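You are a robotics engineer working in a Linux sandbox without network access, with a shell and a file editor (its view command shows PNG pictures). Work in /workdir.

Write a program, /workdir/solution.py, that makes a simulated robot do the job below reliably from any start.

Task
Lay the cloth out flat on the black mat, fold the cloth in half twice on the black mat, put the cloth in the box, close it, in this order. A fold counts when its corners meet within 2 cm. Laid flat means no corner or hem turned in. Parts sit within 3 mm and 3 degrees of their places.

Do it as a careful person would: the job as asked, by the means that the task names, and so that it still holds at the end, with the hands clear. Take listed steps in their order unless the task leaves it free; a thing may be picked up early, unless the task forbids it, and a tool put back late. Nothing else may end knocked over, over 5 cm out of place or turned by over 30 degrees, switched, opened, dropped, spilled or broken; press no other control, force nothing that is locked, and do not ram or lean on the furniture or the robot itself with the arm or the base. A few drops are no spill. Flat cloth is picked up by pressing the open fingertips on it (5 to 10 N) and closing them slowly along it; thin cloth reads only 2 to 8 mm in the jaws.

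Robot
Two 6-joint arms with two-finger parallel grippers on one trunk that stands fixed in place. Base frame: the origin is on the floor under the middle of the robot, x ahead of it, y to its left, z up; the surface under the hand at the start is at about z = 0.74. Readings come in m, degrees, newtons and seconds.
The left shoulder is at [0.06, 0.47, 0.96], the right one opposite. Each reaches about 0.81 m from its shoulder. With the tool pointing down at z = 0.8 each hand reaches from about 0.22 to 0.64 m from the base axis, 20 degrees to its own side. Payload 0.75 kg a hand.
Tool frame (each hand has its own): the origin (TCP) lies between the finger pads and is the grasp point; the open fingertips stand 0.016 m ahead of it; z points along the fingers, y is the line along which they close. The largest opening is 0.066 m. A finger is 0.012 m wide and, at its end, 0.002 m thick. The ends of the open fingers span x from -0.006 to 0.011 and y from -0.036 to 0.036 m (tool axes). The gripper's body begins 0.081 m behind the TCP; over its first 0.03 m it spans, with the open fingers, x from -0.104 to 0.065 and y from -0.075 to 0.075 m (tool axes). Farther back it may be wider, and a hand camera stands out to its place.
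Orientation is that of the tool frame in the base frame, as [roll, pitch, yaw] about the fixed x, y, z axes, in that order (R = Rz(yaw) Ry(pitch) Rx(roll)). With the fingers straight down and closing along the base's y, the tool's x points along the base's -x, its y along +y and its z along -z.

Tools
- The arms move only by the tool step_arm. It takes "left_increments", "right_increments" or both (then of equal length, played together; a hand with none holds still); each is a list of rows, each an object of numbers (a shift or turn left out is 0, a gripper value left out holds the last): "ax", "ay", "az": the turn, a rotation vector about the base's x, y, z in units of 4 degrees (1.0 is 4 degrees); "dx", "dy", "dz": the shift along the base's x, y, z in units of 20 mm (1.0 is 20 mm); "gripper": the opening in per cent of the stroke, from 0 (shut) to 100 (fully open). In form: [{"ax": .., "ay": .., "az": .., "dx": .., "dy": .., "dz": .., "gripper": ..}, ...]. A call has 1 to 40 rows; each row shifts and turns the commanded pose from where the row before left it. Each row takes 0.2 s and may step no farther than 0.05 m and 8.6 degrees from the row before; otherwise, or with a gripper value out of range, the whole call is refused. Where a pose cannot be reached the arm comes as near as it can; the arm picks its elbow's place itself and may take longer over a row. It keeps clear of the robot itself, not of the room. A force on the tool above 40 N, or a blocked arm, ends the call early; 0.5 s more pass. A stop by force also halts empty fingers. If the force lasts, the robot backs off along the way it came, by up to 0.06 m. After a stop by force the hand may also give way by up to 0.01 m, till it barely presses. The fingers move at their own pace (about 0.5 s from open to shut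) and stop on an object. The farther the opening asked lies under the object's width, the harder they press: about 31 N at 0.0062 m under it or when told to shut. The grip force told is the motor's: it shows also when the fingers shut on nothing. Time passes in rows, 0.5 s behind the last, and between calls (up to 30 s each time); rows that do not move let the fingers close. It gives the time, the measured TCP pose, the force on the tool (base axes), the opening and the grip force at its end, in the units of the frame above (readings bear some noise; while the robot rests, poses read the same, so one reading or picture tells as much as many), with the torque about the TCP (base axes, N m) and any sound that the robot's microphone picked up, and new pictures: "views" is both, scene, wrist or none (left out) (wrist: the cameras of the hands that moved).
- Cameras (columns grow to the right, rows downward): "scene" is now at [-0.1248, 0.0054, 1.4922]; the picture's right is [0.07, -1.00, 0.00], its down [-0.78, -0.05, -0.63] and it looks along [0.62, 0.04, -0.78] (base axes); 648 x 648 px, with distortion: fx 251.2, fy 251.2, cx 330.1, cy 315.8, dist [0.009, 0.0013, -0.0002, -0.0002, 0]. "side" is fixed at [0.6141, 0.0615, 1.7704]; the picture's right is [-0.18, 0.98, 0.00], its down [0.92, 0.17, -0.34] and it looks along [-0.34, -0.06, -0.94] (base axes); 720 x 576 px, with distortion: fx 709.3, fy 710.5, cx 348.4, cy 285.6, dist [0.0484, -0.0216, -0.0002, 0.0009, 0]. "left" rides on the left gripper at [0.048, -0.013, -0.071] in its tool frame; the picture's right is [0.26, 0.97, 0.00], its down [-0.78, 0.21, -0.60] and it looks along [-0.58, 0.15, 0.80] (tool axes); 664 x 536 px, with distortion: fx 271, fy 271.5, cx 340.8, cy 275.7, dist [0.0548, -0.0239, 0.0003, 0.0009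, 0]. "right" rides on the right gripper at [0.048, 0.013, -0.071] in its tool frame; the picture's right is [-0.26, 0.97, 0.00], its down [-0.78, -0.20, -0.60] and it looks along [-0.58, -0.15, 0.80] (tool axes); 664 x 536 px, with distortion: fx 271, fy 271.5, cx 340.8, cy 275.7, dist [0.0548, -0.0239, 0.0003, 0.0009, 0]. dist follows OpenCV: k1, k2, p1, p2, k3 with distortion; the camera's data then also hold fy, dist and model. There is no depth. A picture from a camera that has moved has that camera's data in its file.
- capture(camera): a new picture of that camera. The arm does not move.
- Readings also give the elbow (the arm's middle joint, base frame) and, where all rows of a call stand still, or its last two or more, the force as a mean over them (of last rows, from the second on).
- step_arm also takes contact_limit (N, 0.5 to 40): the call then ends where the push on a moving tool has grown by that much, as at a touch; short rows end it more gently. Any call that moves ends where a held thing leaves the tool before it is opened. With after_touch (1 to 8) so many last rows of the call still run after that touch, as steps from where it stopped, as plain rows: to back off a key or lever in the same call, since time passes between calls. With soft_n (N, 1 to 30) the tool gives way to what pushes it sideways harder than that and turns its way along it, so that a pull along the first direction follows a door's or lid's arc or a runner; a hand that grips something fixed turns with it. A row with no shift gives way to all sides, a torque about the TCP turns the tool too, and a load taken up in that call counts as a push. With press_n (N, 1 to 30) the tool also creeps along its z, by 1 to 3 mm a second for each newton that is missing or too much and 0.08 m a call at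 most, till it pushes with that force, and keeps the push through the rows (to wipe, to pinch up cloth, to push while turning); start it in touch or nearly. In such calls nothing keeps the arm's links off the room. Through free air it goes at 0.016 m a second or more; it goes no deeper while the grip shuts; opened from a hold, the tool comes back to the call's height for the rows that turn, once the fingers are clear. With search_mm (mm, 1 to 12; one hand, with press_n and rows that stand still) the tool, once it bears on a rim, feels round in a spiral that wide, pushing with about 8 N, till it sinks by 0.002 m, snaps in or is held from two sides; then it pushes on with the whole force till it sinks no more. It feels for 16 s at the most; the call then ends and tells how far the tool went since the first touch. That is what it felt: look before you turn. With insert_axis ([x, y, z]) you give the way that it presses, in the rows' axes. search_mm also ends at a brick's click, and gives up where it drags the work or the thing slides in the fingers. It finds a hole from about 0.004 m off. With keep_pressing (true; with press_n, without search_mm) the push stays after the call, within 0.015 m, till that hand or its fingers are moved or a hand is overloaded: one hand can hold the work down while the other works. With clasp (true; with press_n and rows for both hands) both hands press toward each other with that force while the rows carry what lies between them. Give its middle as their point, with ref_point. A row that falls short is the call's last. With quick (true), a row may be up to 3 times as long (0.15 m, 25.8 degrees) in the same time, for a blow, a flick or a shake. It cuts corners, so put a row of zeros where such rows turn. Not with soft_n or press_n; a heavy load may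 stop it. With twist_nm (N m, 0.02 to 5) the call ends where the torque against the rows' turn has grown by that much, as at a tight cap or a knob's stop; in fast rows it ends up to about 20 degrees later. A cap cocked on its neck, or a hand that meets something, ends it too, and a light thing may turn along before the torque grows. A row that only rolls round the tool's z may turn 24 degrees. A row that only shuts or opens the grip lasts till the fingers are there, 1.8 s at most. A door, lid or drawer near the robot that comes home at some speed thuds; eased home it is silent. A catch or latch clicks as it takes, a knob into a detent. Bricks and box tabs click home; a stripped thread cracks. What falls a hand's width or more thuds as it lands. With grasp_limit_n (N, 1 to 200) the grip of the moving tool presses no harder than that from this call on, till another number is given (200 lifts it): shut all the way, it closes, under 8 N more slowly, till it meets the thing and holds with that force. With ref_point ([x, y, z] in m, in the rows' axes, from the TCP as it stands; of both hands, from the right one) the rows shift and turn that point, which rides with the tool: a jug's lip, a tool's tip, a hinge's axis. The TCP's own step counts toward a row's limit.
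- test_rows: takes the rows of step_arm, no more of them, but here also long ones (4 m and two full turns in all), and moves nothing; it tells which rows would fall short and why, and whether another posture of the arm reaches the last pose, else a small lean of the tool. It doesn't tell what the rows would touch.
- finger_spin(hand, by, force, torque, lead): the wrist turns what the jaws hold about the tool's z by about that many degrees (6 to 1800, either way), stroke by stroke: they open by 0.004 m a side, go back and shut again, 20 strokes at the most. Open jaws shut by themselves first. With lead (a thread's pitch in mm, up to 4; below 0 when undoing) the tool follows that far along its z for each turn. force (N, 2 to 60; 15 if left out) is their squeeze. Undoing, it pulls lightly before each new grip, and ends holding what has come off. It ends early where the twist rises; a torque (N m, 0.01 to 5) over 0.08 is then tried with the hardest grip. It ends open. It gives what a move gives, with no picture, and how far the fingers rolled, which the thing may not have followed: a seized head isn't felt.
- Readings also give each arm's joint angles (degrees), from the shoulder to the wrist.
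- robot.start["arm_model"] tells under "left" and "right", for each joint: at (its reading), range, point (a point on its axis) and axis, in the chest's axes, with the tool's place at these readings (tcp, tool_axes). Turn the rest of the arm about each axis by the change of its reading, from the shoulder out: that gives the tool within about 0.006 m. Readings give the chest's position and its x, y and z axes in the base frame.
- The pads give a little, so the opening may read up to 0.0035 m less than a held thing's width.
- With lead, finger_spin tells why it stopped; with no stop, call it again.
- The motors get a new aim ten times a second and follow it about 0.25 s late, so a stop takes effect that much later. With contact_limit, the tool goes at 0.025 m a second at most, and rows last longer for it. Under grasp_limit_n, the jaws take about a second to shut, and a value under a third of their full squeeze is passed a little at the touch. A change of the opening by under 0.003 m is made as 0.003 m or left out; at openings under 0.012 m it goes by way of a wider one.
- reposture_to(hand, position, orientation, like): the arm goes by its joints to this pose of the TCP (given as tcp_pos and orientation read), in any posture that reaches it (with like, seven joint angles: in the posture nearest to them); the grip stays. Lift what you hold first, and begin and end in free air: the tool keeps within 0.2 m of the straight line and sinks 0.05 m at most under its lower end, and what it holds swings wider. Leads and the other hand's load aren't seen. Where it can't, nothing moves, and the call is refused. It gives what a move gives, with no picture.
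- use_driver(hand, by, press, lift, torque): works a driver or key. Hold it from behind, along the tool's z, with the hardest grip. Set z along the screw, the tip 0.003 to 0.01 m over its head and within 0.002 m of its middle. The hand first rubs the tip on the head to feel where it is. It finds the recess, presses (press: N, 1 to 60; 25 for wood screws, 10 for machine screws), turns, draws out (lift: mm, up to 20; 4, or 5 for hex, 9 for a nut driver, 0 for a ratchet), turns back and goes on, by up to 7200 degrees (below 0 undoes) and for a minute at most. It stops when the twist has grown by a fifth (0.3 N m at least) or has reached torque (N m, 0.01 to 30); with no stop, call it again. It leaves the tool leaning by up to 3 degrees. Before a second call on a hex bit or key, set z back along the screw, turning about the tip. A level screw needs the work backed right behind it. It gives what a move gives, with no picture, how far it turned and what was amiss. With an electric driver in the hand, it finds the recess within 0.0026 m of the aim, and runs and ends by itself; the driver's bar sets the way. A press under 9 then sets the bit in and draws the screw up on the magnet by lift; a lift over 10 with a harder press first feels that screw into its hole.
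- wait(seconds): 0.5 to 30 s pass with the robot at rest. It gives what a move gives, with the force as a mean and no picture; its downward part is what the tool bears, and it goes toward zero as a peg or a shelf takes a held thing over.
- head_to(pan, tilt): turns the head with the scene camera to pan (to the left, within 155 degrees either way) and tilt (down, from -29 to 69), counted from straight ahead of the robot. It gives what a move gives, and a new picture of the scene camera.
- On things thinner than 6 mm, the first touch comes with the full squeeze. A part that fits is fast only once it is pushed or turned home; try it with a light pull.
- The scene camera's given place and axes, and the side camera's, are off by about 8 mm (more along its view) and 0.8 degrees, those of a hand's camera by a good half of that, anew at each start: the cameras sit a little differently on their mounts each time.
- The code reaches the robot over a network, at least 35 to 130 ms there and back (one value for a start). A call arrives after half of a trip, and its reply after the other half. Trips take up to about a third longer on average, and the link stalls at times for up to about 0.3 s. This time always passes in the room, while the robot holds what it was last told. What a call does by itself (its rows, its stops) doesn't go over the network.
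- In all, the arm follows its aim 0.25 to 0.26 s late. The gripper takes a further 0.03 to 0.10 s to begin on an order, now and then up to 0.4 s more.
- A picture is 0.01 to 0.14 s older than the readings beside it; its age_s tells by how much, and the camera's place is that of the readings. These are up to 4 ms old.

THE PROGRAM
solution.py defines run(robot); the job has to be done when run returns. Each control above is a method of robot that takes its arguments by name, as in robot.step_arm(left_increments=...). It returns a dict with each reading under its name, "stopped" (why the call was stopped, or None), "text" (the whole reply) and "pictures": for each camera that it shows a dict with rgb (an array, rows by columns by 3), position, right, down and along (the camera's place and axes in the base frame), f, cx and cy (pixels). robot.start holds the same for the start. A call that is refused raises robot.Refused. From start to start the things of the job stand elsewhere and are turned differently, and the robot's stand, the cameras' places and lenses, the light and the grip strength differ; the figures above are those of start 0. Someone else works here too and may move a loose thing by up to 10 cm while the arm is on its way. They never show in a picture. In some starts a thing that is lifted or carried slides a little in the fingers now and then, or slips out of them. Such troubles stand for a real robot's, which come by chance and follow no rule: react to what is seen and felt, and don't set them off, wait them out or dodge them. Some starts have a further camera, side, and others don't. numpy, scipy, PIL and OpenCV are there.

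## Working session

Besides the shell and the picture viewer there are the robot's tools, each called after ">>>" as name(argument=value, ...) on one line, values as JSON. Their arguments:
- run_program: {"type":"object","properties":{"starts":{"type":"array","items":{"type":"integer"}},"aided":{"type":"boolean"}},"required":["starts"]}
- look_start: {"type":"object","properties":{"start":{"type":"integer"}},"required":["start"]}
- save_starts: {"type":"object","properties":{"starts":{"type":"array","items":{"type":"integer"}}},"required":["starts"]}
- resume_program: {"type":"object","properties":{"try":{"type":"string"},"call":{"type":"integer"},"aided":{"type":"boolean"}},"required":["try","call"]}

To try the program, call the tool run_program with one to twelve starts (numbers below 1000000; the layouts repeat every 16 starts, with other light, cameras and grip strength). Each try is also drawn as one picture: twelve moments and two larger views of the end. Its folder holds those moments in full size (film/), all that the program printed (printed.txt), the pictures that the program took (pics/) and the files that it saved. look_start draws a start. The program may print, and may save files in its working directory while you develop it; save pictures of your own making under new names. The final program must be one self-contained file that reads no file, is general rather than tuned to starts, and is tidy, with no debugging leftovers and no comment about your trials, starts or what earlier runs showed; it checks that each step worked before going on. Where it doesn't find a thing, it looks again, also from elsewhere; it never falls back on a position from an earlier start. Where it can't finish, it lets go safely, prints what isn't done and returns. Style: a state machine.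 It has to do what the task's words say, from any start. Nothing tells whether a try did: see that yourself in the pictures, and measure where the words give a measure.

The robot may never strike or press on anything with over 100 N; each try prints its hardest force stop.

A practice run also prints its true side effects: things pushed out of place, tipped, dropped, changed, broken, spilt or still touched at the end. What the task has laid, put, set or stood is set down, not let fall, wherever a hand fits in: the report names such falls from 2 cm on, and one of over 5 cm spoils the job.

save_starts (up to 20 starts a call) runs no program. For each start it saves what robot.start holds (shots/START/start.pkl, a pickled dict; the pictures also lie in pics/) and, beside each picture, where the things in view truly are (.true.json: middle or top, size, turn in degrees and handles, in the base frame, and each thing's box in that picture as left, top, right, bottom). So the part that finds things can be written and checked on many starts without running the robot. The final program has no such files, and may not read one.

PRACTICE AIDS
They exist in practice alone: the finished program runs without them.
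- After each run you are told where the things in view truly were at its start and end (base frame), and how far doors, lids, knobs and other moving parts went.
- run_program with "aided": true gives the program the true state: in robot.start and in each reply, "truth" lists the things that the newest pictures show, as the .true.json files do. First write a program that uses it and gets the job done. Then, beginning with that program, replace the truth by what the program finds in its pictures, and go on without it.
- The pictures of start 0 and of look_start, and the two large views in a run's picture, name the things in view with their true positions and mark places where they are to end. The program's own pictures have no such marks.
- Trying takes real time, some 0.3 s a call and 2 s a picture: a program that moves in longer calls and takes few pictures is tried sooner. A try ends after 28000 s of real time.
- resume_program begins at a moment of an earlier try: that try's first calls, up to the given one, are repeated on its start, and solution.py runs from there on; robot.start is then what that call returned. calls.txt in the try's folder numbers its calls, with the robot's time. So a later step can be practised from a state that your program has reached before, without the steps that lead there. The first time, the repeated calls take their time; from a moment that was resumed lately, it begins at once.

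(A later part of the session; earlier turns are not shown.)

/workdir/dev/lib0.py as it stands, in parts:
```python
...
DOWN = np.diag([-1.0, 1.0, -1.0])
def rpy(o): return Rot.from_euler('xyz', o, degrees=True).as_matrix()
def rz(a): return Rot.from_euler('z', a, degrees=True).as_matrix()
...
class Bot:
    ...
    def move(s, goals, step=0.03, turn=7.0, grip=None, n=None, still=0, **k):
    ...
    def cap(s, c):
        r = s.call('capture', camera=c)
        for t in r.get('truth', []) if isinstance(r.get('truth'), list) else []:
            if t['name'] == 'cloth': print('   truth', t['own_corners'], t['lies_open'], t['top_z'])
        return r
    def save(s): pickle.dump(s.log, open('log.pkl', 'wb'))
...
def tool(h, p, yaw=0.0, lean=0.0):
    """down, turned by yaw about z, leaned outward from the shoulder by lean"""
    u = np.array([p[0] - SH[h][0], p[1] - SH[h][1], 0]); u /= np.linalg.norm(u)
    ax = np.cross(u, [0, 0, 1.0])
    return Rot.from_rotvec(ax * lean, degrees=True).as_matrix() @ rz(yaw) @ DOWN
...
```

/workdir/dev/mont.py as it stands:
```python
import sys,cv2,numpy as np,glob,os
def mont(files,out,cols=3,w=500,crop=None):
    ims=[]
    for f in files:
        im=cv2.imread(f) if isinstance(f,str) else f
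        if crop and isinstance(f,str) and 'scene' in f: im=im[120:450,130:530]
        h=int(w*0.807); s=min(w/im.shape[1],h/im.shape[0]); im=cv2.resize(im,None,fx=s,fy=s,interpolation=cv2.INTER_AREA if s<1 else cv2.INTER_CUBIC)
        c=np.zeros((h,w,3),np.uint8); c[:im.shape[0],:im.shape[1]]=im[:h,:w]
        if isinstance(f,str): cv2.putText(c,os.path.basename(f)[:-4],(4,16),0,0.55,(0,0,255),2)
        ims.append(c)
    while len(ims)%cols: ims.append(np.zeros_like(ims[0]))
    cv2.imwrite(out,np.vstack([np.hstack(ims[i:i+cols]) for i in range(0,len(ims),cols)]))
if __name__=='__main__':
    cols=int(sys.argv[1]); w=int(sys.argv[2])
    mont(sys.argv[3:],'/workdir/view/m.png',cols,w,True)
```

>>> run_program(starts=[0], aided=true)

```text
start 0: the program ran to its end; ended at 21 s after 17 calls; force stops 0; side effects: wipe cloth is still touched; picture: runs/004_start0/film.png
truly, at the start (base frame, m): cloth middle [0.454, 0.008, 0.764], its own corners [[0.368, 0.081, 0.741], [0.45, -0.004, 0.741], [0.454, -0.095, 0.751], [0.493, 0.087, 0.741]], 21% lying open; box top [0.416, 0.294, 0.744], turned -4.0 degrees; cloth box middle [0.416, 0.294, 0.77], turned -4.0 degrees; box lid middle [0.383, -0.254, 0.759], turned 94.0 degrees
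truly, at the end (base frame, m): cloth middle [0.41, -0.003, 0.952], its own corners [[0.413, 0.015, 1.1], [0.455, 0.045, 0.859], [0.408, 0.034, 0.75], [0.466, -0.021, 0.916]], 10% lying open; black mat top [0.483, 0.03, 0.74], turned -90.0 degrees; box top [0.416, 0.294, 0.744], turned -4.0 degrees; cloth box middle [0.416, 0.294, 0.77], turned -4.0 degrees; box lid middle [0.383, -0.254, 0.759], turned 94.0 degrees
#1 t=2.1 rt=1.6 r p=[ 0.299  -0.2499  0.9479] err=[-1.   0.1 -2.1] rerr=[-0.6  0.8  0. ] F=[4.0, 5.2, 1.3] o=0.066 g=0.0 
#2 t=4.8 rt=2.5 l p=[0.3825 0.0682 0.8405] err=[-3.5  5.2  0.5] rerr=[ 0.6 -0.5 -0.4] F=[-6.0, 7.1, 1.3] o=0.066 g=0.0 
#3 t=5.8 rt=2.0 l p=[0.3853 0.0652 0.7862] err=[-0.7  2.2  6.2] rerr=[ 0.1 -0.8 -0.3] F=[1.6, -0.4, 1.4] o=0.066 g=0.0 
#4 t=8.4 rt=4.7 l p=[0.3864 0.0637 0.7613] err=[ 0.4  0.7 25.3] rerr=[-0.4 -1.2 -0.1] F=[-0.9, 1.7, 5.6] o=0.0657 g=0.0 stopped in row 10 (left hand): the force on the tool changed by as much as was asked; the commanded pose now lies on the row's line, as far along as the tool got
   truth [[0.372, 0.086, 0.741], [0.45, -0.004, 0.741], [0.454, -0.095, 0.752], [0.493, 0.087, 0.741]] 0.21 0.806
#6 t=12.2 rt=7.0 l p=[0.3911 0.0582 0.7605] err=[ 5.1 -4.8 -0.8] rerr=[-1.8 -2.3 -0. ] F=[-3.7, 5.5, 8.6] o=0.0081 g=24.5 
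   truth [[0.372, 0.088, 0.741], [0.45, -0.004, 0.741], [0.454, -0.095, 0.751], [0.493, 0.087, 0.741]] 0.21 0.802
#8 t=13.8 rt=4.0 l p=[0.3842 0.0674 0.8144] err=[ -1.8   4.4 -35.6] rerr=[ 1.1 -0.1  0.1] F=[0.2, 0.4, -3.1] o=0.0068 g=20.3 
   truth [[0.375, 0.099, 0.788], [0.45, -0.004, 0.741], [0.455, -0.095, 0.752], [0.493, 0.087, 0.741]] 0.21 0.82
#10 t=16.1 rt=5.7 l p=[0.4042 0.0082 0.9623] err=[  4.2   8.2 -37.7] rerr=[-0.8 -1.5 -0.2] F=[-3.3, 5.1, -0.8] o=0.0066 g=20.0 
   truth [[0.398, 0.042, 0.931], [0.444, 0.004, 0.741], [0.46, -0.097, 0.763], [0.432, 0.045, 0.742]] 0.19 0.966
#12 t=18.7 rt=7.0 l p=[0.4059 0.0016 1.1439] err=[  5.9   1.6 -56.1] rerr=[ 0.9 -0.2  0.2] F=[6.8, -8.5, 4.3] o=0.0066 g=20.6 
   truth [[0.414, 0.014, 1.1], [0.437, 0.018, 0.859], [0.342, -0.082, 0.76], [0.394, 0.026, 0.921]] 0.12 1.148
   truth [[0.414, 0.014, 1.1], [0.441, 0.014, 0.859], [0.337, -0.066, 0.758], [0.403, 0.026, 0.919]] 0.11 1.148
   truth [[0.414, 0.014, 1.1], [0.445, 0.011, 0.859], [0.337, -0.046, 0.755], [0.413, 0.032, 0.919]] 0.11 1.148
   truth [[0.413, 0.015, 1.1], [0.455, 0.046, 0.859], [0.409, 0.035, 0.75], [0.466, -0.021, 0.916]] 0.1 1.147
```

```bash
cd /workdir; ls runs/004_start0/pics/*.png | xargs -n1 basename | tr '\n' ' '; python3 dev/mont.py 4 460 $(ls runs/004_start0/pics/*.png | grep -v 000_)
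```

```text
000_left.png 000_right.png 000_scene.png 000_side.png 002_left.png 003_left.png 006_left.png 009_left.png 010_left.png 011_side.png 013_side.png 016_side.png 017_scene.png 018_right.png 020_scene.png 
```

View /workdir/view/m.png

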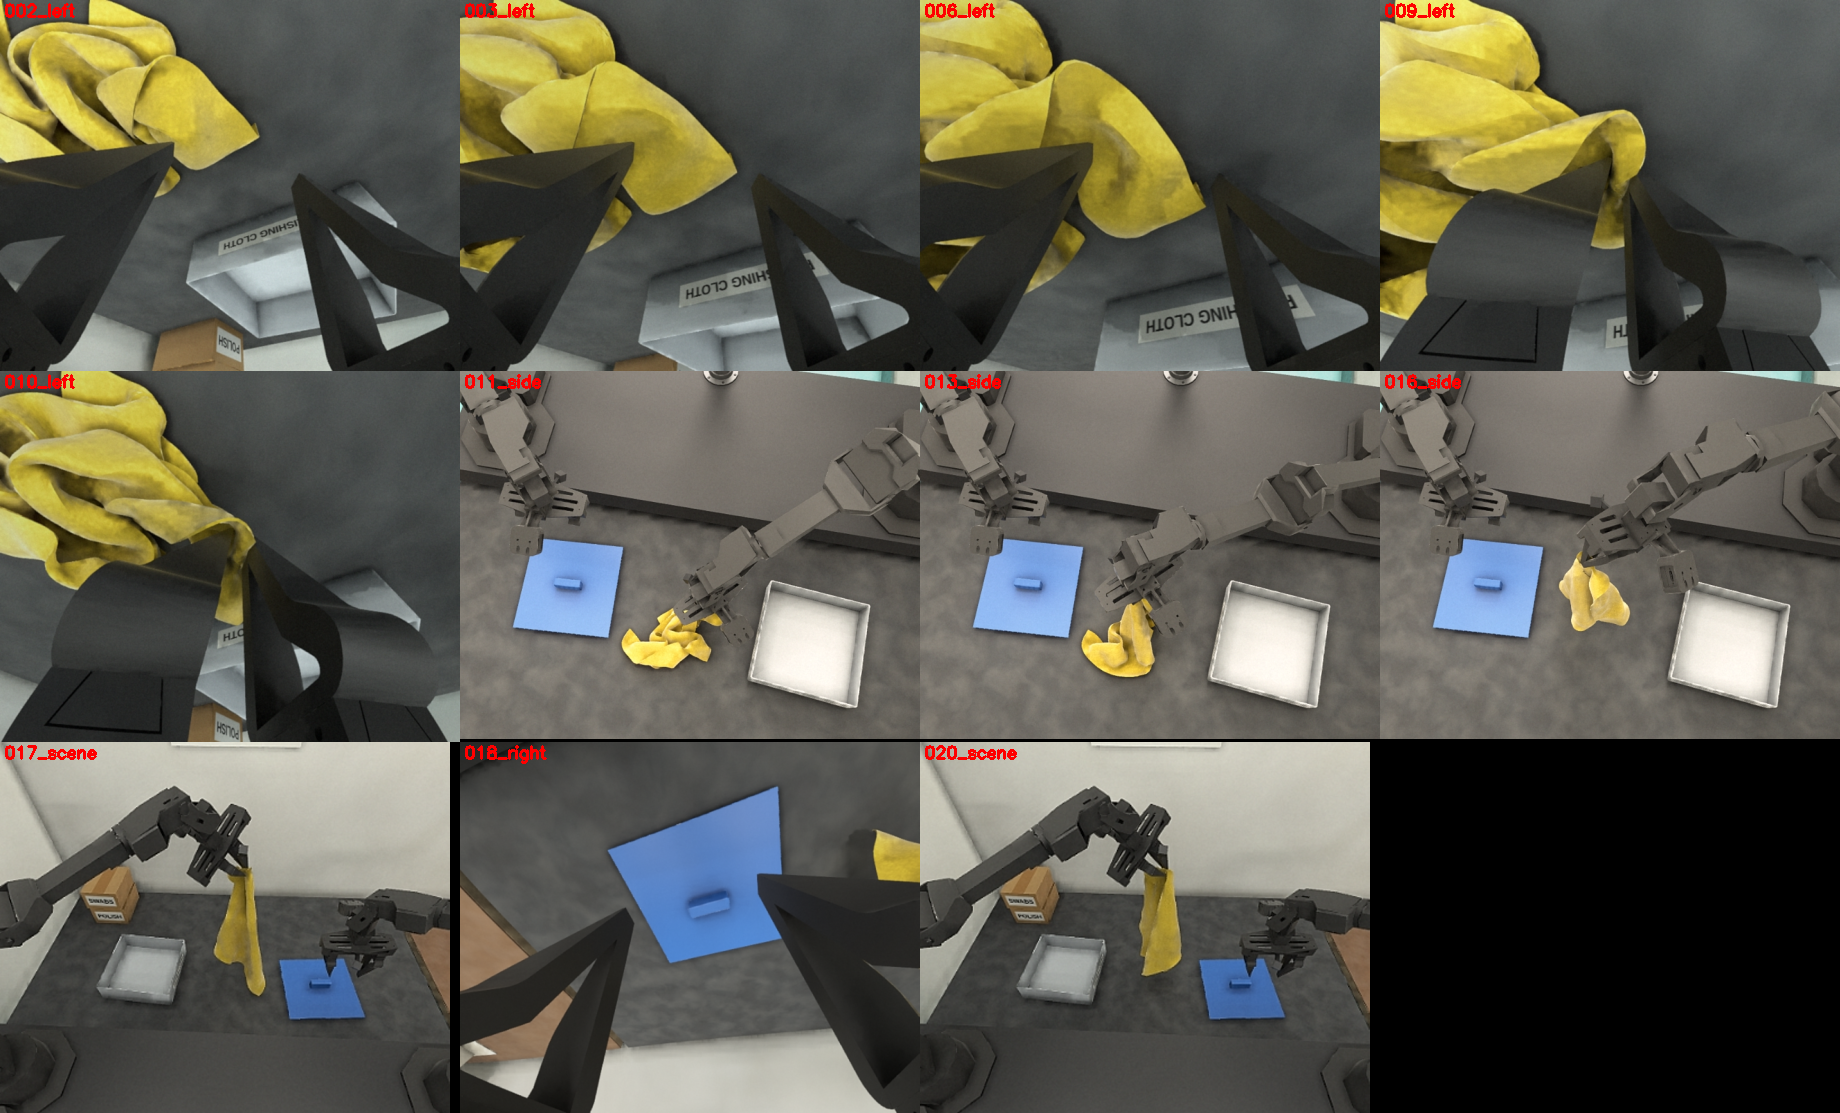

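```bash
cd /workdir; cat >> dev/lib0.py <<'E'
def fk(model, q):
    """tool pose in base frame for joint readings q"""
    p = np.array(model['tcp']); R = np.array(model['tool_axes']).T
    for i in range(6, -1, -1):
        a = np.array(model['axis'][i])
        if not a.any(): continue
        T = Rot.from_rotvec(a / np.linalg.norm(a) * (q[i] - model['at'][i]), degrees=True).as_matrix()
        c = np.array(model['point'][i]); p = c + T @ (p - c); R = T @ R
    return p + [0, 0, 0.96], R
def thing(r, n): return [t for t in r['truth'] if t['name'] == n][0]
E
cat > dev/e3.py <<'E'
def run(robot):
    b = Bot(robot)
    rng = np.random.default_rng(1)
    lid = np.array(thing(robot.start, 'box lid')['centre']); box = np.array(thing(robot.start, 'cloth box')['centre'])
    b.move({'left': ([0.35,0.35,1.0], DOWN)})
    h = 'right'
    for i in range(26):
        yaw = rng.uniform(-70, 110); lean = rng.uniform(-10, 35); z = rng.uniform(0.88, 1.03)
        R = tool(h, lid, yaw, lean)
        d = R @ np.array([-0.22, -0.05, 0.97]); cam = lid - d / abs(d[2]) * (z + 0.07 - 0.76) + np.r_[rng.uniform(-0.02, 0.02, 2), 0]
        p = cam - R @ np.array([0.048, 0.013, -0.071])
        p[0] = max(p[0], 0.27)
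        b.move({h: (p, R)}, step=0.045, turn=8.4, views='wrist', still=1)
    b.move({h: ([0.33,-0.45,1.0], DOWN)})
    b.cap('side'); b.cap('scene')
    b.save()
E
cat dev/lib0.py dev/e3.py > solution.py
```

```text
(no output)
```

>>> run_program(starts=[0,8,12,22], aided=true)

```text
start 0: the program ran to its end; ended at 61 s after 30 calls; force stops 0; side effects: none; picture: runs/005_start0/film.png
truly, at the start (base frame, m): cloth middle [0.454, 0.008, 0.764], its own corners [[0.368, 0.081, 0.741], [0.45, -0.004, 0.741], [0.454, -0.095, 0.751], [0.493, 0.087, 0.741]], 21% lying open; box top [0.416, 0.294, 0.744], turned -4.0 degrees; cloth box middle [0.416, 0.294, 0.77], turned -4.0 degrees; box lid middle [0.383, -0.254, 0.759], turned 94.0 degrees
truly, at the end (base frame, m): cloth middle [0.454, 0.008, 0.764], its own corners [[0.368, 0.081, 0.741], [0.45, -0.004, 0.741], [0.454, -0.095, 0.751], [0.493, 0.087, 0.741]], 21% lying open; box top [0.416, 0.294, 0.744], turned -4.0 degrees; cloth box middle [0.416, 0.294, 0.77], turned -4.0 degrees; box lid middle [0.383, -0.254, 0.759], turned 94.0 degrees; swabs carton middle [0.723, 0.483, 0.845], turned -92.0 degrees
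6 g=0.0 
#12 t=24.0 rt=1.7 r p=[ 0.314  -0.3266  0.9364] err=[-1.3488 -2.6598  1.492 ] rerr=[0.2 1.7 0.6] F=[5.3, 3.3, 0.5] o=0.066 g=0.1 
#13 t=27.4 rt=2.5 r p=[ 0.2685 -0.304   1.0071] err=[-2.8578 -3.0696 -2.8511] rerr=[-0.9  0.2 -0.1] F=[1.5, -0.4, -4.9] o=0.066 g=0.2 
#14 t=29.6 rt=1.8 r p=[ 0.4032 -0.2157  0.9759] err=[-3.5521 -3.0053  2.9461] rerr=[ 0.4 -0.3 -0.5] F=[-6.2, -4.9, -2.7] o=0.066 g=0.1 
#15 t=30.8 rt=1.5 r p=[ 0.3809 -0.2291  0.9666] err=[ 0.0143 -1.4819 -7.1991] rerr=[-0.4  0.7 -0.2] F=[6.5, 4.3, 0.7] o=0.066 g=0.1 
#16 t=32.3 rt=1.3 r p=[ 0.3187 -0.26    1.0115] err=[-0.2886 -1.7226 -1.8602] rerr=[-0.7  0.4  0. ] F=[5.3, 3.4, 1.6] o=0.066 g=0.0 
#17 t=33.7 rt=1.3 r p=[ 0.3091 -0.2639  1.0119] err=[-1.4676 -1.4471 -1.2142] rerr=[-1.   0.  -0.2] F=[4.5, 2.8, 1.4] o=0.066 g=0.0 
#18 t=37.3 rt=2.3 r p=[ 0.3471 -0.2609  0.9968] err=[-4.4938 -3.3715  2.5994] rerr=[ 1.   1.  -0.6] F=[-4.5, -5.1, -2.8] o=0.066 g=0.0 
#19 t=40.8 rt=2.6 r p=[ 0.3094 -0.2998  0.9033] err=[-3.4595 -1.0216 -0.3228] rerr=[-0.8  0.  -0.6] F=[5.2, 3.2, -0.2] o=0.066 g=0.2 
#20 t=44.4 rt=2.4 r p=[ 0.3573 -0.2702  0.9383] err=[-6.4137 -3.2898  2.5165] rerr=[ 0.9  1.4 -0.6] F=[-4.9, -3.4, -2.3] o=0.066 g=0.0 
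#21 t=46.4 rt=1.8 r p=[ 0.373  -0.2375  0.9724] err=[-5.2881 -3.1232  2.4415] rerr=[0.6 0.1 0. ] F=[-4.7, -3.8, -1.0] o=0.066 g=0.0 
#22 t=48.4 rt=1.7 r p=[ 0.327  -0.2821  1.0148] err=[-2.9534  1.6268 -2.3772] rerr=[0.1 1.8 0. ] F=[5.5, 4.0, 1.5] o=0.066 g=0.0 
#23 t=50.5 rt=1.8 r p=[ 0.3588 -0.2869  0.9236] err=[-4.8683  0.1439  7.2127] rerr=[ 0.9 -0.7  0.3] F=[-0.2, 1.2, 3.8] o=0.066 g=0.2 
#24 t=52.1 rt=1.6 r p=[ 0.3987 -0.2388  0.9173] err=[-6.171  -3.3032  1.8717] rerr=[ 0.2 -0.6  0.1] F=[-6.4, -5.1, -1.1] o=0.066 g=0.1 
#25 t=53.7 rt=1.5 r p=[ 0.3595 -0.2614  0.9375] err=[-5.1224 -0.5163 -3.5543] rerr=[-0.6  0.6 -0.1] F=[6.7, 4.6, -0.4] o=0.066 g=0.0 
#26 t=56.6 rt=2.0 r p=[ 0.2676 -0.3499  1.0222] err=[-2.4     2.0224  4.4869] rerr=[0.7 0.9 0.5] F=[4.1, 2.9, 1.7] o=0.066 g=0.1 
#27 t=58.8 rt=1.8 r p=[ 0.3764 -0.2597  0.9105] err=[-7.1122 -3.8728  4.3933] rerr=[ 0.5 -0.4  0.4] F=[-5.9, -3.3, -1.3] o=0.066 g=0.0 
#28 t=61.0 rt=1.1 r p=[ 0.3299 -0.4487  0.9993] err=[-0.1  1.3 -0.7] rerr=[ 1.   0.8 -0. ] F=[6.4, 0.4, 0.1] o=0.066 g=0.1 
   truth [[0.368, 0.081, 0.741], [0.45, -0.004, 0.741], [0.454, -0.095, 0.751], [0.493, 0.087, 0.741]] 0.21 0.809
   truth [[0.368, 0.081, 0.741], [0.45, -0.004, 0.741], [0.454, -0.095, 0.751], [0.493, 0.087, 0.741]] 0.21 0.809

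start 8: the program ran to its end; ended at 61 s after 30 calls; force stops 0; side effects: none; picture: runs/005_start8/film.png
truly, at the start (base frame, m): cloth middle [0.515, 0.004, 0.765], its own corners [[0.417, 0.065, 0.741], [0.496, -0.016, 0.741], [0.524, -0.073, 0.741], [0.528, 0.066, 0.741]], 20% lying open; black mat top [0.533, -0.02, 0.74], turned -90.0 degrees; box top [0.467, 0.376, 0.744], turned -169.0 degrees; cloth box middle [0.467, 0.376, 0.77], turned -169.0 degrees; box lid middle [0.484, -0.312, 0.759], turned 31.0 degrees
truly, at the end (base frame, m): cloth middle [0.515, 0.004, 0.765], its own corners [[0.417, 0.065, 0.741], [0.496, -0.016, 0.741], [0.524, -0.073, 0.741], [0.528, 0.066, 0.741]], 20% lying open; black mat top [0.533, -0.02, 0.74], turned -90.0 degrees; box top [0.467, 0.376, 0.744], turned -169.0 degrees; cloth box middle [0.467, 0.376, 0.77], turned -169.0 degrees; box lid middle [0.484, -0.312, 0.759], turned 31.0 degrees
0.1 
#12 t=24.1 rt=1.5 r p=[ 0.4042 -0.365   0.9345] err=[-4.0351 -1.1108  0.515 ] rerr=[0.6 1.6 0.6] F=[4.6, 2.7, 0.3] o=0.0661 g=0.0 
#13 t=27.6 rt=2.4 r p=[ 0.3526 -0.3321  1.0094] err=[-0.7592 -2.0161 -6.0102] rerr=[-0.8  0.6 -0. ] F=[0.9, 0.0, -3.1] o=0.0661 g=0.1 
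#14 t=29.8 rt=1.6 r p=[ 0.5114 -0.2826  0.9728] err=[-0.3211 -3.9803  1.5752] rerr=[ 0.4 -0.3 -0.4] F=[-8.9, -4.6, -3.5] o=0.0661 g=0.0 
#15 t=31.0 rt=1.4 r p=[ 0.4821 -0.287   0.9632] err=[  0.0753  -1.1286 -10.5433] rerr=[-0.2  1.3 -0.4] F=[8.9, 2.9, 0.9] o=0.0661 g=0.0 
#16 t=32.5 rt=1.8 r p=[ 0.4137 -0.3061  1.0113] err=[ 0.3574 -1.2184 -4.3934] rerr=[-0.4  0.6  0.1] F=[6.0, 1.7, 1.2] o=0.0661 g=0.2 
#17 t=33.9 rt=1.2 r p=[ 0.4008 -0.301   1.0136] err=[ 1.1376 -0.6839 -3.3286] rerr=[-1.1  0.6 -0.1] F=[6.2, 2.2, 1.9] o=0.0661 g=0.0 
#18 t=37.5 rt=2.4 r p=[ 0.4485 -0.3171  0.9962] err=[-3.647  -2.4699  2.0237] rerr=[ 0.9  1.3 -0.4] F=[-6.2, -3.9, -1.7] o=0.0661 g=0.1 
#19 t=41.1 rt=2.4 r p=[ 0.4007 -0.3425  0.9069] err=[-2.2209 -1.5017 -1.8953] rerr=[-0.5  0.4 -0.1] F=[6.6, 1.8, 0.4] o=0.0661 g=0.0 
#20 t=44.7 rt=2.2 r p=[ 0.4627 -0.3294  0.938 ] err=[-2.638 -3.221  2.133] rerr=[ 0.8  1.4 -0.6] F=[-6.3, -2.8, -1.8] o=0.0661 g=0.1 
#21 t=46.6 rt=1.7 r p=[ 0.4797 -0.2986  0.9719] err=[-1.7439 -2.1967  2.5672] rerr=[0.6 0.2 0.1] F=[-8.1, -3.3, -2.2] o=0.0661 g=0.1 
#22 t=48.6 rt=1.5 r p=[ 0.4271 -0.33    1.0111] err=[ 0.5848  2.7323 -5.8984] rerr=[0.2 2.3 0.2] F=[5.7, 2.2, 2.1] o=0.0661 g=0.0 
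#23 t=50.8 rt=1.7 r p=[ 0.4578 -0.3355  0.9232] err=[-1.4328  1.1177  4.5795] rerr=[ 0.7 -0.4  0.3] F=[0.3, 0.6, 1.4] o=0.0661 g=0.1 
#24 t=52.4 rt=1.6 r p=[ 0.5055 -0.3007  0.9138] err=[-2.4159 -3.1768 -0.3961] rerr=[ 0.2  0.  -0.1] F=[-7.8, -2.8, -1.2] o=0.0661 g=0.1 
#25 t=54.0 rt=1.4 r p=[ 0.4632 -0.3164  0.9331] err=[ 0.2913 -2.3645 -9.3475] rerr=[-0.4  1.   0.1] F=[6.9, 1.9, 0.4] o=0.0661 g=0.1 
#26 t=57.0 rt=2.2 r p=[ 0.3111 -0.3808  1.0201] err=[1.3901 0.1052 1.7602] rerr=[0.7 1.1 0.7] F=[4.1, 2.3, 2.3] o=0.0661 g=0.1 
#27 t=59.1 rt=1.8 r p=[ 0.4821 -0.3172  0.9088] err=[-3.8883 -0.6116  3.4271] rerr=[0.4 0.2 0.5] F=[-8.4, -2.6, -0.3] o=0.0661 g=0.1 
#28 t=61.3 rt=1.0 r p=[ 0.3347 -0.4497  1.0003] err=[4.7 0.3 0.3] rerr=[ 0.7  0.4 -0. ] F=[5.3, 0.9, 1.7] o=0.0661 g=0.1 
   truth [[0.417, 0.065, 0.741], [0.496, -0.016, 0.741], [0.524, -0.073, 0.741], [0.528, 0.066, 0.741]] 0.2 0.819
   truth [[0.417, 0.065, 0.741], [0.496, -0.016, 0.741], [0.524, -0.073, 0.741], [0.528, 0.066, 0.741]] 0.2 0.819

start 12: the program ran to its end; ended at 61 s after 30 calls; force stops 0; side effects: none; picture: runs/005_start12/film.png
truly, at the start (base frame, m): cloth middle [0.523, 0.007, 0.763], its own corners [[0.438, 0.077, 0.741], [0.51, -0.01, 0.741], [0.509, -0.085, 0.743], [0.551, 0.115, 0.746]], 19% lying open; black mat top [0.583, -0.02, 0.74], turned -90.0 degrees; box top [0.458, 0.263, 0.744], turned 119.0 degrees; cloth box middle [0.458, 0.263, 0.77], turned 119.0 degrees; box lid middle [0.53, -0.327, 0.759], turned 142.0 degrees
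truly, at the end (base frame, m): cloth middle [0.523, 0.007, 0.763], its own corners [[0.438, 0.077, 0.741], [0.51, -0.01, 0.741], [0.509, -0.085, 0.743], [0.551, 0.115, 0.746]], 19% lying open; black mat top [0.583, -0.02, 0.74], turned -90.0 degrees; box top [0.458, 0.263, 0.744], turned 119.0 degrees; cloth box middle [0.458, 0.263, 0.77], turned 119.0 degrees; box lid middle [0.53, -0.327, 0.759], turned 142.0 degrees
9 rt=1.4 r p=[ 0.452  -0.3724  0.9396] err=[-0.9637  1.3946  6.0447] rerr=[0.7 0.7 0.6] F=[2.0, 0.8, 2.5] o=0.0661 g=0.0 
#13 t=27.3 rt=2.5 r p=[ 0.3939 -0.3377  1.0106] err=[-1.4268 -1.0204 -6.2648] rerr=[-0.9  1.1 -0.4] F=[-0.3, -0.8, -3.7] o=0.0661 g=0.0 
#14 t=29.4 rt=1.8 r p=[ 0.5558 -0.296   0.9715] err=[-2.6554 -0.1944  0.6928] rerr=[ 0.4 -0.2 -0.2] F=[-12.8, -3.6, -3.7] o=0.0661 g=0.1 
#15 t=30.6 rt=1.4 r p=[ 0.5283 -0.3025  0.9604] err=[  0.2488  -1.5578 -13.3299] rerr=[-0.4  1.7 -0.3] F=[10.6, 3.6, 1.5] o=0.0661 g=0.0 
#16 t=32.2 rt=1.5 r p=[ 0.4601 -0.3155  1.0103] err=[ 2.0858  1.1432 -5.9954] rerr=[-0.6  0.9  0. ] F=[7.3, 2.9, 1.7] o=0.0661 g=0.1 
#17 t=33.5 rt=1.4 r p=[ 0.4452 -0.3096  1.0132] err=[ 1.979  -0.0797 -4.7728] rerr=[-0.9  1.1 -0. ] F=[5.4, 1.7, 1.6] o=0.0661 g=0.0 
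#18 t=37.1 rt=2.2 r p=[ 0.4948 -0.3305  0.996 ] err=[-3.2671 -1.1239  1.8382] rerr=[ 0.8  0.9 -0.6] F=[-8.4, -2.3, -2.3] o=0.0661 g=0.1 
#19 t=40.7 rt=2.4 r p=[ 0.4456 -0.3517  0.9061] err=[-0.9491 -0.3451 -4.0857] rerr=[-0.5  1.  -0.1] F=[6.7, 1.2, -1.3] o=0.0661 g=0.1 
#20 t=44.3 rt=2.2 r p=[ 0.508  -0.3431  0.9378] err=[-3.4503 -1.562   1.8962] rerr=[ 1.   1.1 -0.7] F=[-9.0, -2.3, -2.0] o=0.0661 g=0.0 
#21 t=46.3 rt=1.7 r p=[ 0.5245 -0.3152  0.9701] err=[-3.3446 -2.6726  0.8979] rerr=[ 0.5  0.5 -0.1] F=[-10.2, -3.2, -2.9] o=0.0661 g=0.0 
#22 t=48.2 rt=1.6 r p=[ 0.472  -0.3448  1.0086] err=[ 0.2601  0.3885 -8.279 ] rerr=[0.1 2.3 0.2] F=[7.4, 2.7, 2.7] o=0.0661 g=0.0 
#23 t=50.4 rt=1.6 r p=[ 0.5003 -0.3474  0.9259] err=[-3.8591  1.8057  6.7666] rerr=[ 0.6 -0.4  0.7] F=[0.3, 0.9, 3.6] o=0.0661 g=0.1 
#24 t=52.0 rt=1.5 r p=[ 0.5503 -0.3161  0.9132] err=[-3.9973 -2.4648 -0.6954] rerr=[0.1 0.2 0.1] F=[-10.3, -3.5, -1.6] o=0.0661 g=0.1 
#25 t=53.6 rt=1.4 r p=[ 0.5065 -0.3278  0.9311] err=[ -1.8722  -0.1356 -11.7107] rerr=[-0.6  1.6  0. ] F=[8.5, 1.7, 0.4] o=0.0661 g=0.0 
#26 t=56.5 rt=1.9 r p=[ 0.3523 -0.3863  1.0193] err=[-0.7398  1.3228  1.0034] rerr=[0.4 1.1 0.6] F=[4.6, 2.4, 1.2] o=0.0661 g=0.1 
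#27 t=58.7 rt=1.9 r p=[ 0.5279 -0.333   0.9073] err=[-4.3642 -0.6442  2.0915] rerr=[0.3 0.2 0.4] F=[-8.6, -2.2, -1.1] o=0.0661 g=0.0 
#28 t=61.0 rt=1.1 r p=[ 0.3311 -0.4468  1.001 ] err=[1.1 3.2 1. ] rerr=[ 0.5  0.6 -0.1] F=[4.0, 1.1, 0.7] o=0.0661 g=0.0 
   truth [[0.438, 0.077, 0.741], [0.51, -0.01, 0.741], [0.509, -0.085, 0.743], [0.551, 0.115, 0.746]] 0.19 0.803
   truth [[0.438, 0.077, 0.741], [0.51, -0.01, 0.741], [0.509, -0.085, 0.743], [0.551, 0.115, 0.746]] 0.19 0.803

start 22: the program ran to its end; ended at 61 s after 30 calls; force stops 0; side effects: none; picture: runs/005_start22/film.png
truly, at the start (base frame, m): cloth middle [0.406, -0.037, 0.765], its own corners [[0.328, 0.036, 0.741], [0.4, -0.056, 0.741], [0.419, -0.142, 0.741], [0.401, 0.059, 0.749]], 19% lying open; black mat top [0.533, -0.02, 0.74], turned -90.0 degrees; box top [0.395, 0.281, 0.744], turned 45.0 degrees; cloth box middle [0.395, 0.281, 0.77], turned 45.0 degrees; box lid middle [0.475, -0.324, 0.759], turned -82.0 degrees
truly, at the end (base frame, m): cloth middle [0.406, -0.037, 0.765], its own corners [[0.328, 0.036, 0.741], [0.4, -0.056, 0.741], [0.419, -0.142, 0.741], [0.401, 0.059, 0.749]], 19% lying open; black mat top [0.533, -0.02, 0.74], turned -90.0 degrees; box top [0.395, 0.281, 0.744], turned 45.0 degrees; cloth box middle [0.395, 0.281, 0.77], turned 45.0 degrees; box lid middle [0.475, -0.324, 0.759], turned -82.0 degrees
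.066 g=0.0 
#12 t=23.4 rt=1.6 r p=[ 0.3982 -0.3741  0.9361] err=[-0.6144  0.2705  2.2361] rerr=[0.7 1.1 0.4] F=[3.5, 1.2, 1.5] o=0.066 g=0.0 
#13 t=26.9 rt=2.3 r p=[ 0.3403 -0.3418  1.0097] err=[-2.8019 -2.2076 -6.147 ] rerr=[-0.9  0.7 -0.4] F=[1.3, -0.3, -3.8] o=0.066 g=0.0 
#14 t=29.0 rt=1.9 r p=[ 0.4995 -0.2926  0.9722] err=[-3.4555 -1.3272  1.1025] rerr=[ 0.5 -0.3 -0.3] F=[-9.3, -3.8, -2.5] o=0.066 g=0.1 
#15 t=30.3 rt=1.4 r p=[ 0.4722 -0.2991  0.9616] err=[ -0.8331  -1.2075 -12.1392] rerr=[-0.3  1.6 -0.2] F=[8.7, 3.2, 1.2] o=0.066 g=0.1 
#16 t=31.9 rt=1.5 r p=[ 0.4054 -0.3167  1.0111] err=[ 1.4759 -0.782  -4.775 ] rerr=[-0.4  0.8  0.1] F=[7.2, 2.7, 2.5] o=0.066 g=0.0 
#17 t=33.3 rt=1.3 r p=[ 0.3912 -0.3106  1.0133] err=[ 1.3033 -0.005  -3.9409] rerr=[-0.9  0.4 -0.3] F=[6.9, 2.7, 2.2] o=0.066 g=0.1 
#18 t=36.9 rt=2.2 r p=[ 0.44   -0.3267  0.9966] err=[-3.1213 -0.1455  2.4277] rerr=[ 1.2  1.1 -0.4] F=[-6.2, -2.0, -2.2] o=0.066 g=0.0 
#19 t=40.5 rt=2.5 r p=[ 0.3915 -0.3538  0.9057] err=[-1.684  -2.1762 -3.5123] rerr=[-0.6  0.6 -0.3] F=[5.4, 1.2, -0.3] o=0.066 g=0.0 
#20 t=44.1 rt=2.2 r p=[ 0.4515 -0.3393  0.9371] err=[-4.8741 -1.0141  1.2226] rerr=[ 0.9  1.3 -0.5] F=[-6.8, -3.3, -2.1] o=0.066 g=0.0 
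#21 t=46.0 rt=1.7 r p=[ 0.4695 -0.3107  0.9706] err=[-3.0718 -1.9614  1.308 ] rerr=[ 0.5  0.1 -0. ] F=[-7.5, -3.8, -2.7] o=0.066 g=0.1 
#22 t=48.0 rt=1.5 r p=[ 0.4166 -0.3424  1.0111] err=[-0.6646  1.5747 -5.8656] rerr=[0.3 2.  0.1] F=[8.1, 3.4, 2.1] o=0.066 g=0.1 
#23 t=50.2 rt=1.6 r p=[ 0.448  -0.3468  0.925 ] err=[-1.8937  1.1005  6.2219] rerr=[ 0.9 -0.3  0.4] F=[0.3, 0.4, 2.0] o=0.066 g=0.0 
#24 t=51.8 rt=1.5 r p=[ 0.4955 -0.3122  0.9159] err=[-3.5375 -2.3446  1.7954] rerr=[ 0.2 -0.4  0. ] F=[-7.7, -3.9, -2.3] o=0.066 g=0.1 
#25 t=53.5 rt=1.4 r p=[ 0.4511 -0.3262  0.9327] err=[-2.6393 -0.5727 -9.8569] rerr=[-0.5  1.4  0. ] F=[7.5, 1.3, -0.3] o=0.066 g=0.0 
#26 t=56.5 rt=1.9 r p=[ 0.3005 -0.3893  1.0215] err=[0.6567 1.1403 3.164 ] rerr=[0.6 0.9 0.4] F=[5.6, 3.2, 1.4] o=0.066 g=0.1 
#27 t=58.7 rt=1.7 r p=[ 0.4722 -0.3307  0.9064] err=[-4.8763 -1.8826  1.0779] rerr=[0.5 0.  0.2] F=[-7.6, -2.2, -1.2] o=0.066 g=0.1 
#28 t=60.9 rt=0.9 r p=[ 0.3323 -0.448   0.9991] err=[ 2.3  2.  -0.9] rerr=[ 0.7  0.3 -0.1] F=[6.8, 0.7, 1.5] o=0.066 g=0.0 
   truth [[0.328, 0.036, 0.741], [0.4, -0.056, 0.741], [0.419, -0.142, 0.741], [0.401, 0.059, 0.749]] 0.19 0.805
   truth [[0.328, 0.036, 0.741], [0.4, -0.056, 0.741], [0.419, -0.142, 0.741], [0.401, 0.059, 0.749]] 0.19 0.805
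```

```bash
cd /workdir; python3 dev/mont.py 4 400 $(ls runs/005_start8/pics/*right.png | sed -n '2,13p')
```

```text
(no output)
```

View /workdir/view/m.png

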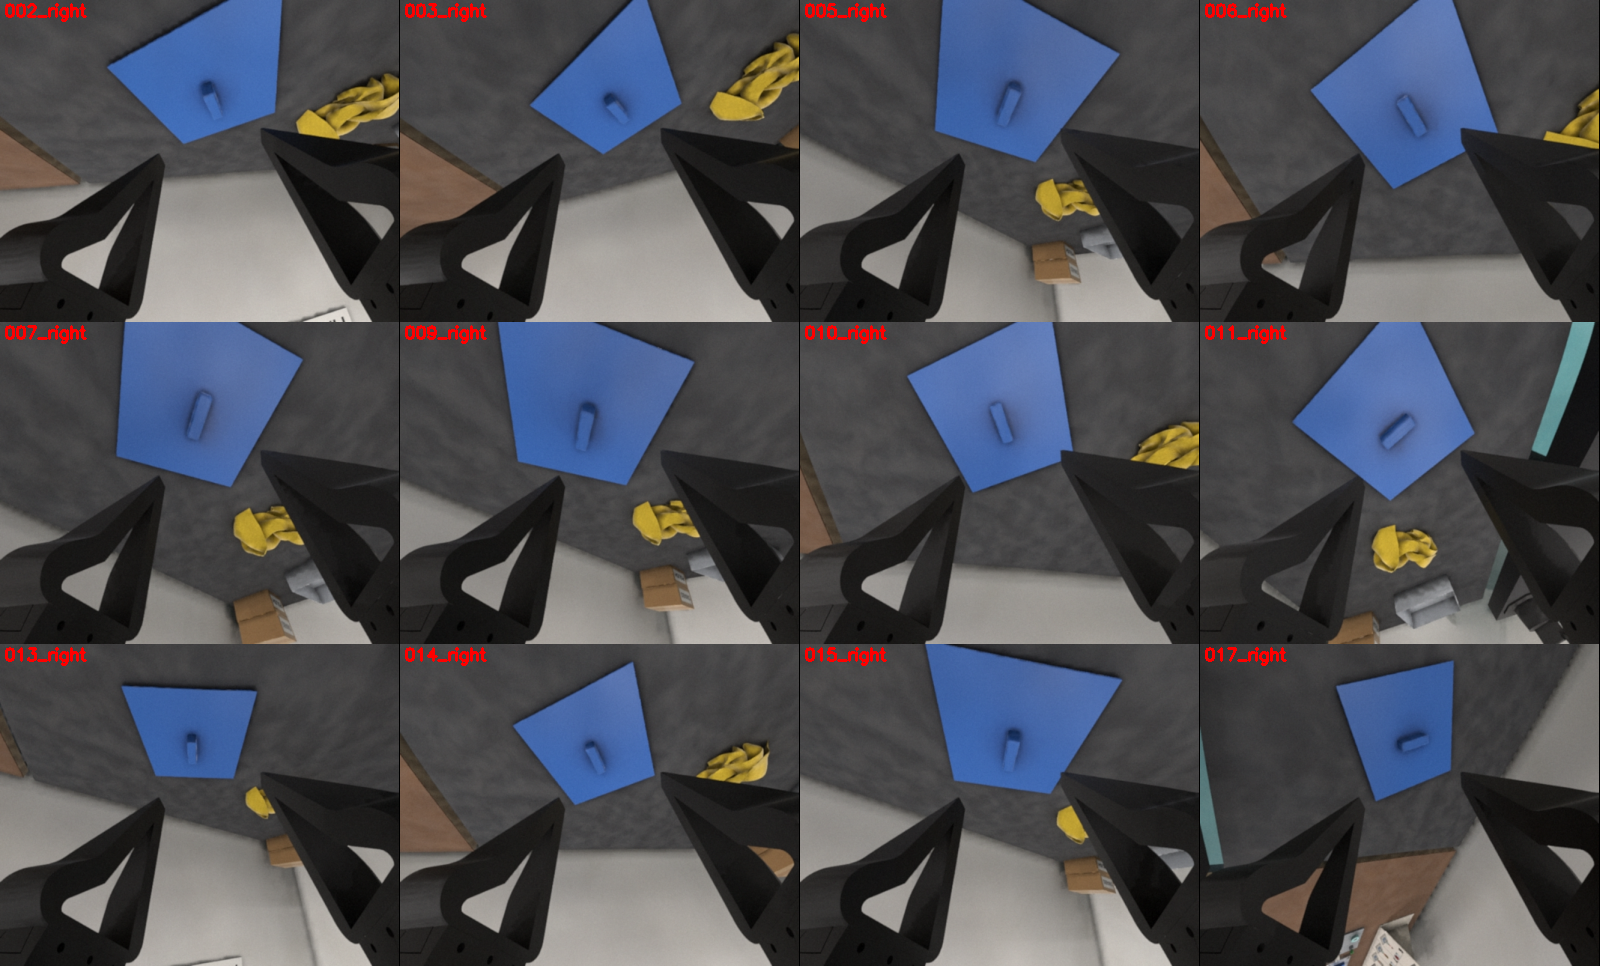

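```bash
cd /workdir; cat > dev/cal1.py <<'E'
import sys; sys.path.insert(0,'/workdir/dev')
from lib0 import *
from scipy.optimize import least_squares
from scipy.spatial import ConvexHull
from scipy import ndimage as ndi
def K(p): return np.array([[p['f'],0,p['cx']],[0,p['fy'],p['cy']],[0,0,1.]])
def camR(p): return np.array([p['right'],p['down'],p['along']]).T
def ortho(R): u,_,v=np.linalg.svd(R); return u@v
def undist(p,uv): return cv2.undistortPoints(np.asarray(uv,float).reshape(-1,1,2),K(p),np.array(p['dist'],float)).reshape(-1,2)
def finger_mask(pics):
    g=np.max([cv2.GaussianBlur(p['rgb'].max(2),(5,5),0) for p in pics],0)
    return g<85
def lid_edge(p,fm):
    im=p['rgb'].astype(np.float32); bl=im[...,2]-im[...,0]
    m=(bl>40)&(im[...,2]-im[...,1]>25)
    lab,n=ndi.label(m); m=lab==1+np.argmax(np.bincount(lab.ravel())[1:]); m=ndi.binary_fill_holes(m)
    c=max(cv2.findContours(m.astype(np.uint8),cv2.RETR_EXTERNAL,cv2.CHAIN_APPROX_NONE)[0],key=len)[:,0].astype(float)
    t=np.roll(c,-4,0)-np.roll(c,4,0); t/=np.linalg.norm(t,axis=1)[:,None]+1e-9; nrm=np.c_[-t[:,1],t[:,0]]
    s=np.linspace(-4,4,33); q=c[:,None]+s[None,:,None]*nrm[:,None]
    v=ndi.map_coordinates(cv2.GaussianBlur(bl,(0,0),0.7),[q[...,1],q[...,0]],order=1,mode='nearest')
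    g=np.abs(np.gradient(v,axis=1)); g=np.maximum(g-0.4*g.max(1,keepdims=True),0)
    e=c+nrm*((g*s).sum(1)/(g.sum(1)+1e-9))[:,None]
    bad=ndi.binary_dilation(fm,iterations=8); bad[:6]=bad[-6:]=True; bad[:,:6]=bad[:,-6:]=True
    return e[~bad[c[:,1].astype(int),c[:,0].astype(int)]][::4]
def hull_res(pts,V,C,R):
    v=(V-C)@R; v=v[:,:2]/v[:,2:]
    eq=ConvexHull(v).equations
    return (pts@eq[:,:2].T+eq[:,2]).max(1)*271
def plate(c,yaw,zb,zt,s=0.108):
    return np.array([[c[0],c[1],z]+rz(yaw)@[a*s,b*s,0] for z in (zb,zt) for a in (-1,1) for b in (-1,1)])
def load(run,h='right'):
    log=pickle.load(open(run+'/log.pkl','rb')); lid=thing(log[0][2],'box lid')
    rs=[r for n,k,r in log[1:] if h in r.get('pictures',{})]
    fm=finger_mask([r['pictures'][h] for r in rs])
    return log[0][2],lid,rs,[undist(r['pictures'][h],lid_edge(r['pictures'][h],fm)) for r in rs]
if __name__=='__main__':
    run=sys.argv[1]; st,lid,rs,E=load(run)
    V=plate(lid['centre'],lid['yaw'],0.750,0.754)
    for r,e in zip(rs,E):
        p=r['pictures']['right']; C0=np.array(p['position']); R0=ortho(camR(p))
        f=lambda x: hull_res(e,V,C0+x[:3]/1000,Rot.from_rotvec(x[3:],degrees=True).as_matrix()@R0)
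        x=least_squares(f,np.zeros(6),loss='soft_l1').x
        T=np.array(r['right_tcp_pos']); D=Rot.from_rotvec(x[3:],degrees=True).as_matrix()
        dT=C0+x[:3]/1000+D@(T-C0)-T
        q=np.array(r['right_joint angles']); a=np.radians(q[0]); Ra=rz(q[0])
        print(np.delete(q,2).round(0),'dTCP',(dT*1000@Ra).round(1),'rot(arm)',(x[3:]@Ra).round(1),'rot(tool)',(x[3:]@rpy(r['right_orientation'])).round(1),'rms %.2f'%np.sqrt(np.mean(f(x)**2)))
E
python3 dev/cal1.py runs/005_start8; python3 dev/cal1.py runs/005_start0 | head -14
```

```text
[ 17. -17. 139.   7.  26. -11.] dTCP [-11.7  -7.1   0.2] rot(arm) [1.5 1.4 1. ] rot(tool) [-2.   1.2 -0. ] rms 0.19
[ 17. -21. 134.   4.  41.   8.] dTCP [-12.9  -2.7   1.3] rot(arm) [1.8 1.3 1.4] rot(tool) [-2.   1.7 -0.4] rms 0.14
[ 16.   5. 109.   2.  54. -50.] dTCP [-6.3 -9.5  5.7] rot(arm) [2.1 1.8 1.4] rot(tool) [-3.  -0.5 -0.8] rms 0.11
[19. 22. 84.  1. 79.  7.] dTCP [-9.8 -1.8  9.7] rot(arm) [3.3 1.6 1.7] rot(tool) [-3.   2.  -1.9] rms 0.13
[ 20.  22.  83.   1.  76. -45.] dTCP [-6.1 -9.   8.3] rot(arm) [2.9 1.9 1.8] rot(tool) [-3.4 -0.6 -1.8] rms 0.10
[ 22.   4. 111.   1.  52. -39.] dTCP [-8.1 -9.3  5.9] rot(arm) [2.3 1.9 1.3] rot(tool) [-3.1 -0.1 -0.8] rms 0.12
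[20. 25. 72.  1. 88. -3.] dTCP [-10.   -4.1   9.3] rot(arm) [3.5 1.7 2. ] rot(tool) [-3.4  1.5 -2.3] rms 0.11
[ 17.  30.  66.   0.  93. -78.] dTCP [-0.4 -9.8  8.3] rot(arm) [3.2 1.9 2.1] rot(tool) [-2.5 -2.4 -2.6] rms 0.10
[ 21. -30. 134.   1.  50. -26.] dTCP [-11.6  -8.5   1.6] rot(arm) [2.  1.6 1.7] rot(tool) [-3.   0.3 -0.5] rms 0.20
[ 23.  -8. 110.   1.  64.   1.] dTCP [-12.3  -4.    5. ] rot(arm) [2.7 1.5 1.9] rot(tool) [-3.   1.6 -1.2] rms 0.17
[ 15.  -8. 128.   6.  37. -42.] dTCP [ -8.4 -10.2   2.9] rot(arm) [1.7 1.6 1.1] rot(tool) [-2.6  0.1 -0.2] rms 0.17
[ 28. -22. 127.  -5.  48.  85.] dTCP [-7.2  4.9  3.1] rot(arm) [1.8 1.3 1.4] rot(tool) [ 0.9  2.4 -0.5] rms 0.12
[22. 35. 55.  1. 99. 43.] dTCP [-8.2  1.7 10.2] rot(arm) [3.8 1.5 2.3] rot(tool) [-1.4  3.5 -2.8] rms 0.12
[23. 23. 77.  0. 82. 43.] dTCP [-9.7  1.9  8.9] rot(arm) [3.4 1.3 1.9] rot(tool) [-1.6  3.3 -2. ] rms 0.12
[ 25.  -1. 101.  -1.  69.  68.] dTCP [-7.3  5.3  5.8] rot(arm) [2.6 1.3 1.9] rot(tool) [ 0.1  3.2 -1.4] rms 0.12
[ 28.  -7. 109.  -4.  59.  95.] dTCP [-4.6  5.8  5. ] rot(arm) [2.1 1.4 1.7] rot(tool) [ 1.5  2.4 -1. ] rms 0.12
[ 21.  12.  87.   1.  81. -28.] dTCP [-8.5 -7.2  7.8] rot(arm) [3.1 1.8 2. ] rot(tool) [-3.6  0.2 -2. ] rms 0.14
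[ 21.  -5. 132.  -1.  27.  80.] dTCP [-6.1  3.8  3.7] rot(arm) [1.3 1.3 0.7] rot(tool) [ 1.   1.7 -0. ] rms 0.13
[ 19.  18.  89.   1.  76. -36.] dTCP [-6.8 -7.2  8.6] rot(arm) [3.  1.9 1.6] rot(tool) [-3.5 -0.1 -1.8] rms 0.13
[22. 24. 74.  1. 88. 16.] dTCP [-10.1  -1.7   9.7] rot(arm) [3.6 1.6 2. ] rot(tool) [-2.9  2.5 -2.3] rms 0.11
[ 20.   2.  97.   1.  74. -28.] dTCP [-9.4 -6.6  6.3] rot(arm) [2.6 1.8 2. ] rot(tool) [-3.4  0.3 -1.6] rms 0.12
[ 18.   8. 109.   2.  49.  25.] dTCP [-10.7  -0.6   4.9] rot(arm) [2.3 1.5 1.4] rot(tool) [-1.7  2.5 -0.7] rms 0.11
[21. 32. 72.  0. 83. 44.] dTCP [-8.4  2.4 10.2] rot(arm) [3.6 1.4 1.7] rot(tool) [-1.4  3.4 -2.1] rms 0.11
[21. 14. 96.  0. 64. 68.] dTCP [-7.3  4.3  7.2] rot(arm) [2.9 1.2 1.6] rot(tool) [-0.1  3.3 -1.3] rms 0.09
[ 18. -34. 133.   3.  55. -19.] dTCP [-12.2  -6.2   1.1] rot(arm) [1.9 1.3 2. ] rot(tool) [-2.9  0.5 -0.8] rms 0.15
[20. 26. 83.  0. 76. 23.] dTCP [-9.7  0.1  9.9] rot(arm) [3.4 1.5 1.5] rot(tool) [-2.4  2.7 -1.8] rms 0.09
[ 29. -32. 150.   7.  30.   1.] dTCP [3.5 1.  2.4] rot(arm) [-0.5  0.3  1.1] rot(tool) [-0.1  0.4 -1.1] rms 0.08
[ 32. -35. 144.   2.  45.  24.] dTCP [2.3 0.9 1.8] rot(arm) [-0.6  0.1  1. ] rot(tool) [ 0.2  0.1 -1.1] rms 0.12
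[ 29.  -9. 123.   3.  52. -38.] dTCP [1.7 2.2 1. ] rot(arm) [0.3 0.6 1.2] rot(tool) [-0.8  0.2 -1.1] rms 0.11
[ 34.   9. 102.   1.  73.  21.] dTCP [ 3.1 -0.4  0.6] rot(arm) [0.2 0.4 1.1] rot(tool) [-0.   0.4 -1.1] rms 0.10
[ 33.   9. 100.   1.  70. -32.] dTCP [1.6 1.8 0.9] rot(arm) [0.5 0.6 1.1] rot(tool) [-0.8  0.2 -1.1] rms 0.09
[ 37.  -7. 124.   0.  50. -24.] dTCP [2.5 0.9 1. ] rot(arm) [0.2 0.6 1.2] rot(tool) [-0.7  0.4 -1.1] rms 0.11
[34. 12. 91.  1. 81. 10.] dTCP [ 2.9 -0.5  0.3] rot(arm) [0.5 0.3 1.3] rot(tool) [-0.4  0.4 -1.3] rms 0.08
[ 30.  16.  90.   1.  84. -65.] dTCP [-1.1  3.   1.1] rot(arm) [0.7 0.7 1. ] rot(tool) [-0.9 -0.1 -1.1] rms 0.10
[ 29. -38. 138.   5.  53. -18.] dTCP [1.5 3.4 2.1] rot(arm) [-0.4  0.3  1.2] rot(tool) [-0.3  0.3 -1.2] rms 0.10
[ 39. -19. 121.  -0.  65.  17.] dTCP [2.5 0.9 0.9] rot(arm) [-0.2  0.3  1.1] rot(tool) [ 0.   0.3 -1.2] rms 0.12
[ 27. -21. 140.   6.  38. -31.] dTCP [2.  2.5 1.6] rot(arm) [-0.1  0.4  1.1] rot(tool) [-0.5  0.3 -1.1] rms 0.09
[ 42. -34. 135.  -6.  52.  99.] dTCP [ 0.1 -3.3  0.5] rot(arm) [-1.1  0.5  0.8] rot(tool) [ 0.3 -0.6 -1.3] rms 0.14
[36. 21. 78.  1. 90. 57.] dTCP [ 1.5 -3.2  0.4] rot(arm) [0.2 0.2 1.2] rot(tool) [ 0.2  0.2 -1.2] rms 0.12
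[37. 11. 94.  0. 76. 56.] dTCP [ 1.5 -2.8  0.5] rot(arm) [0.  0.2 1.2] rot(tool) [ 0.2  0.1 -1.2] rms 0.08
```

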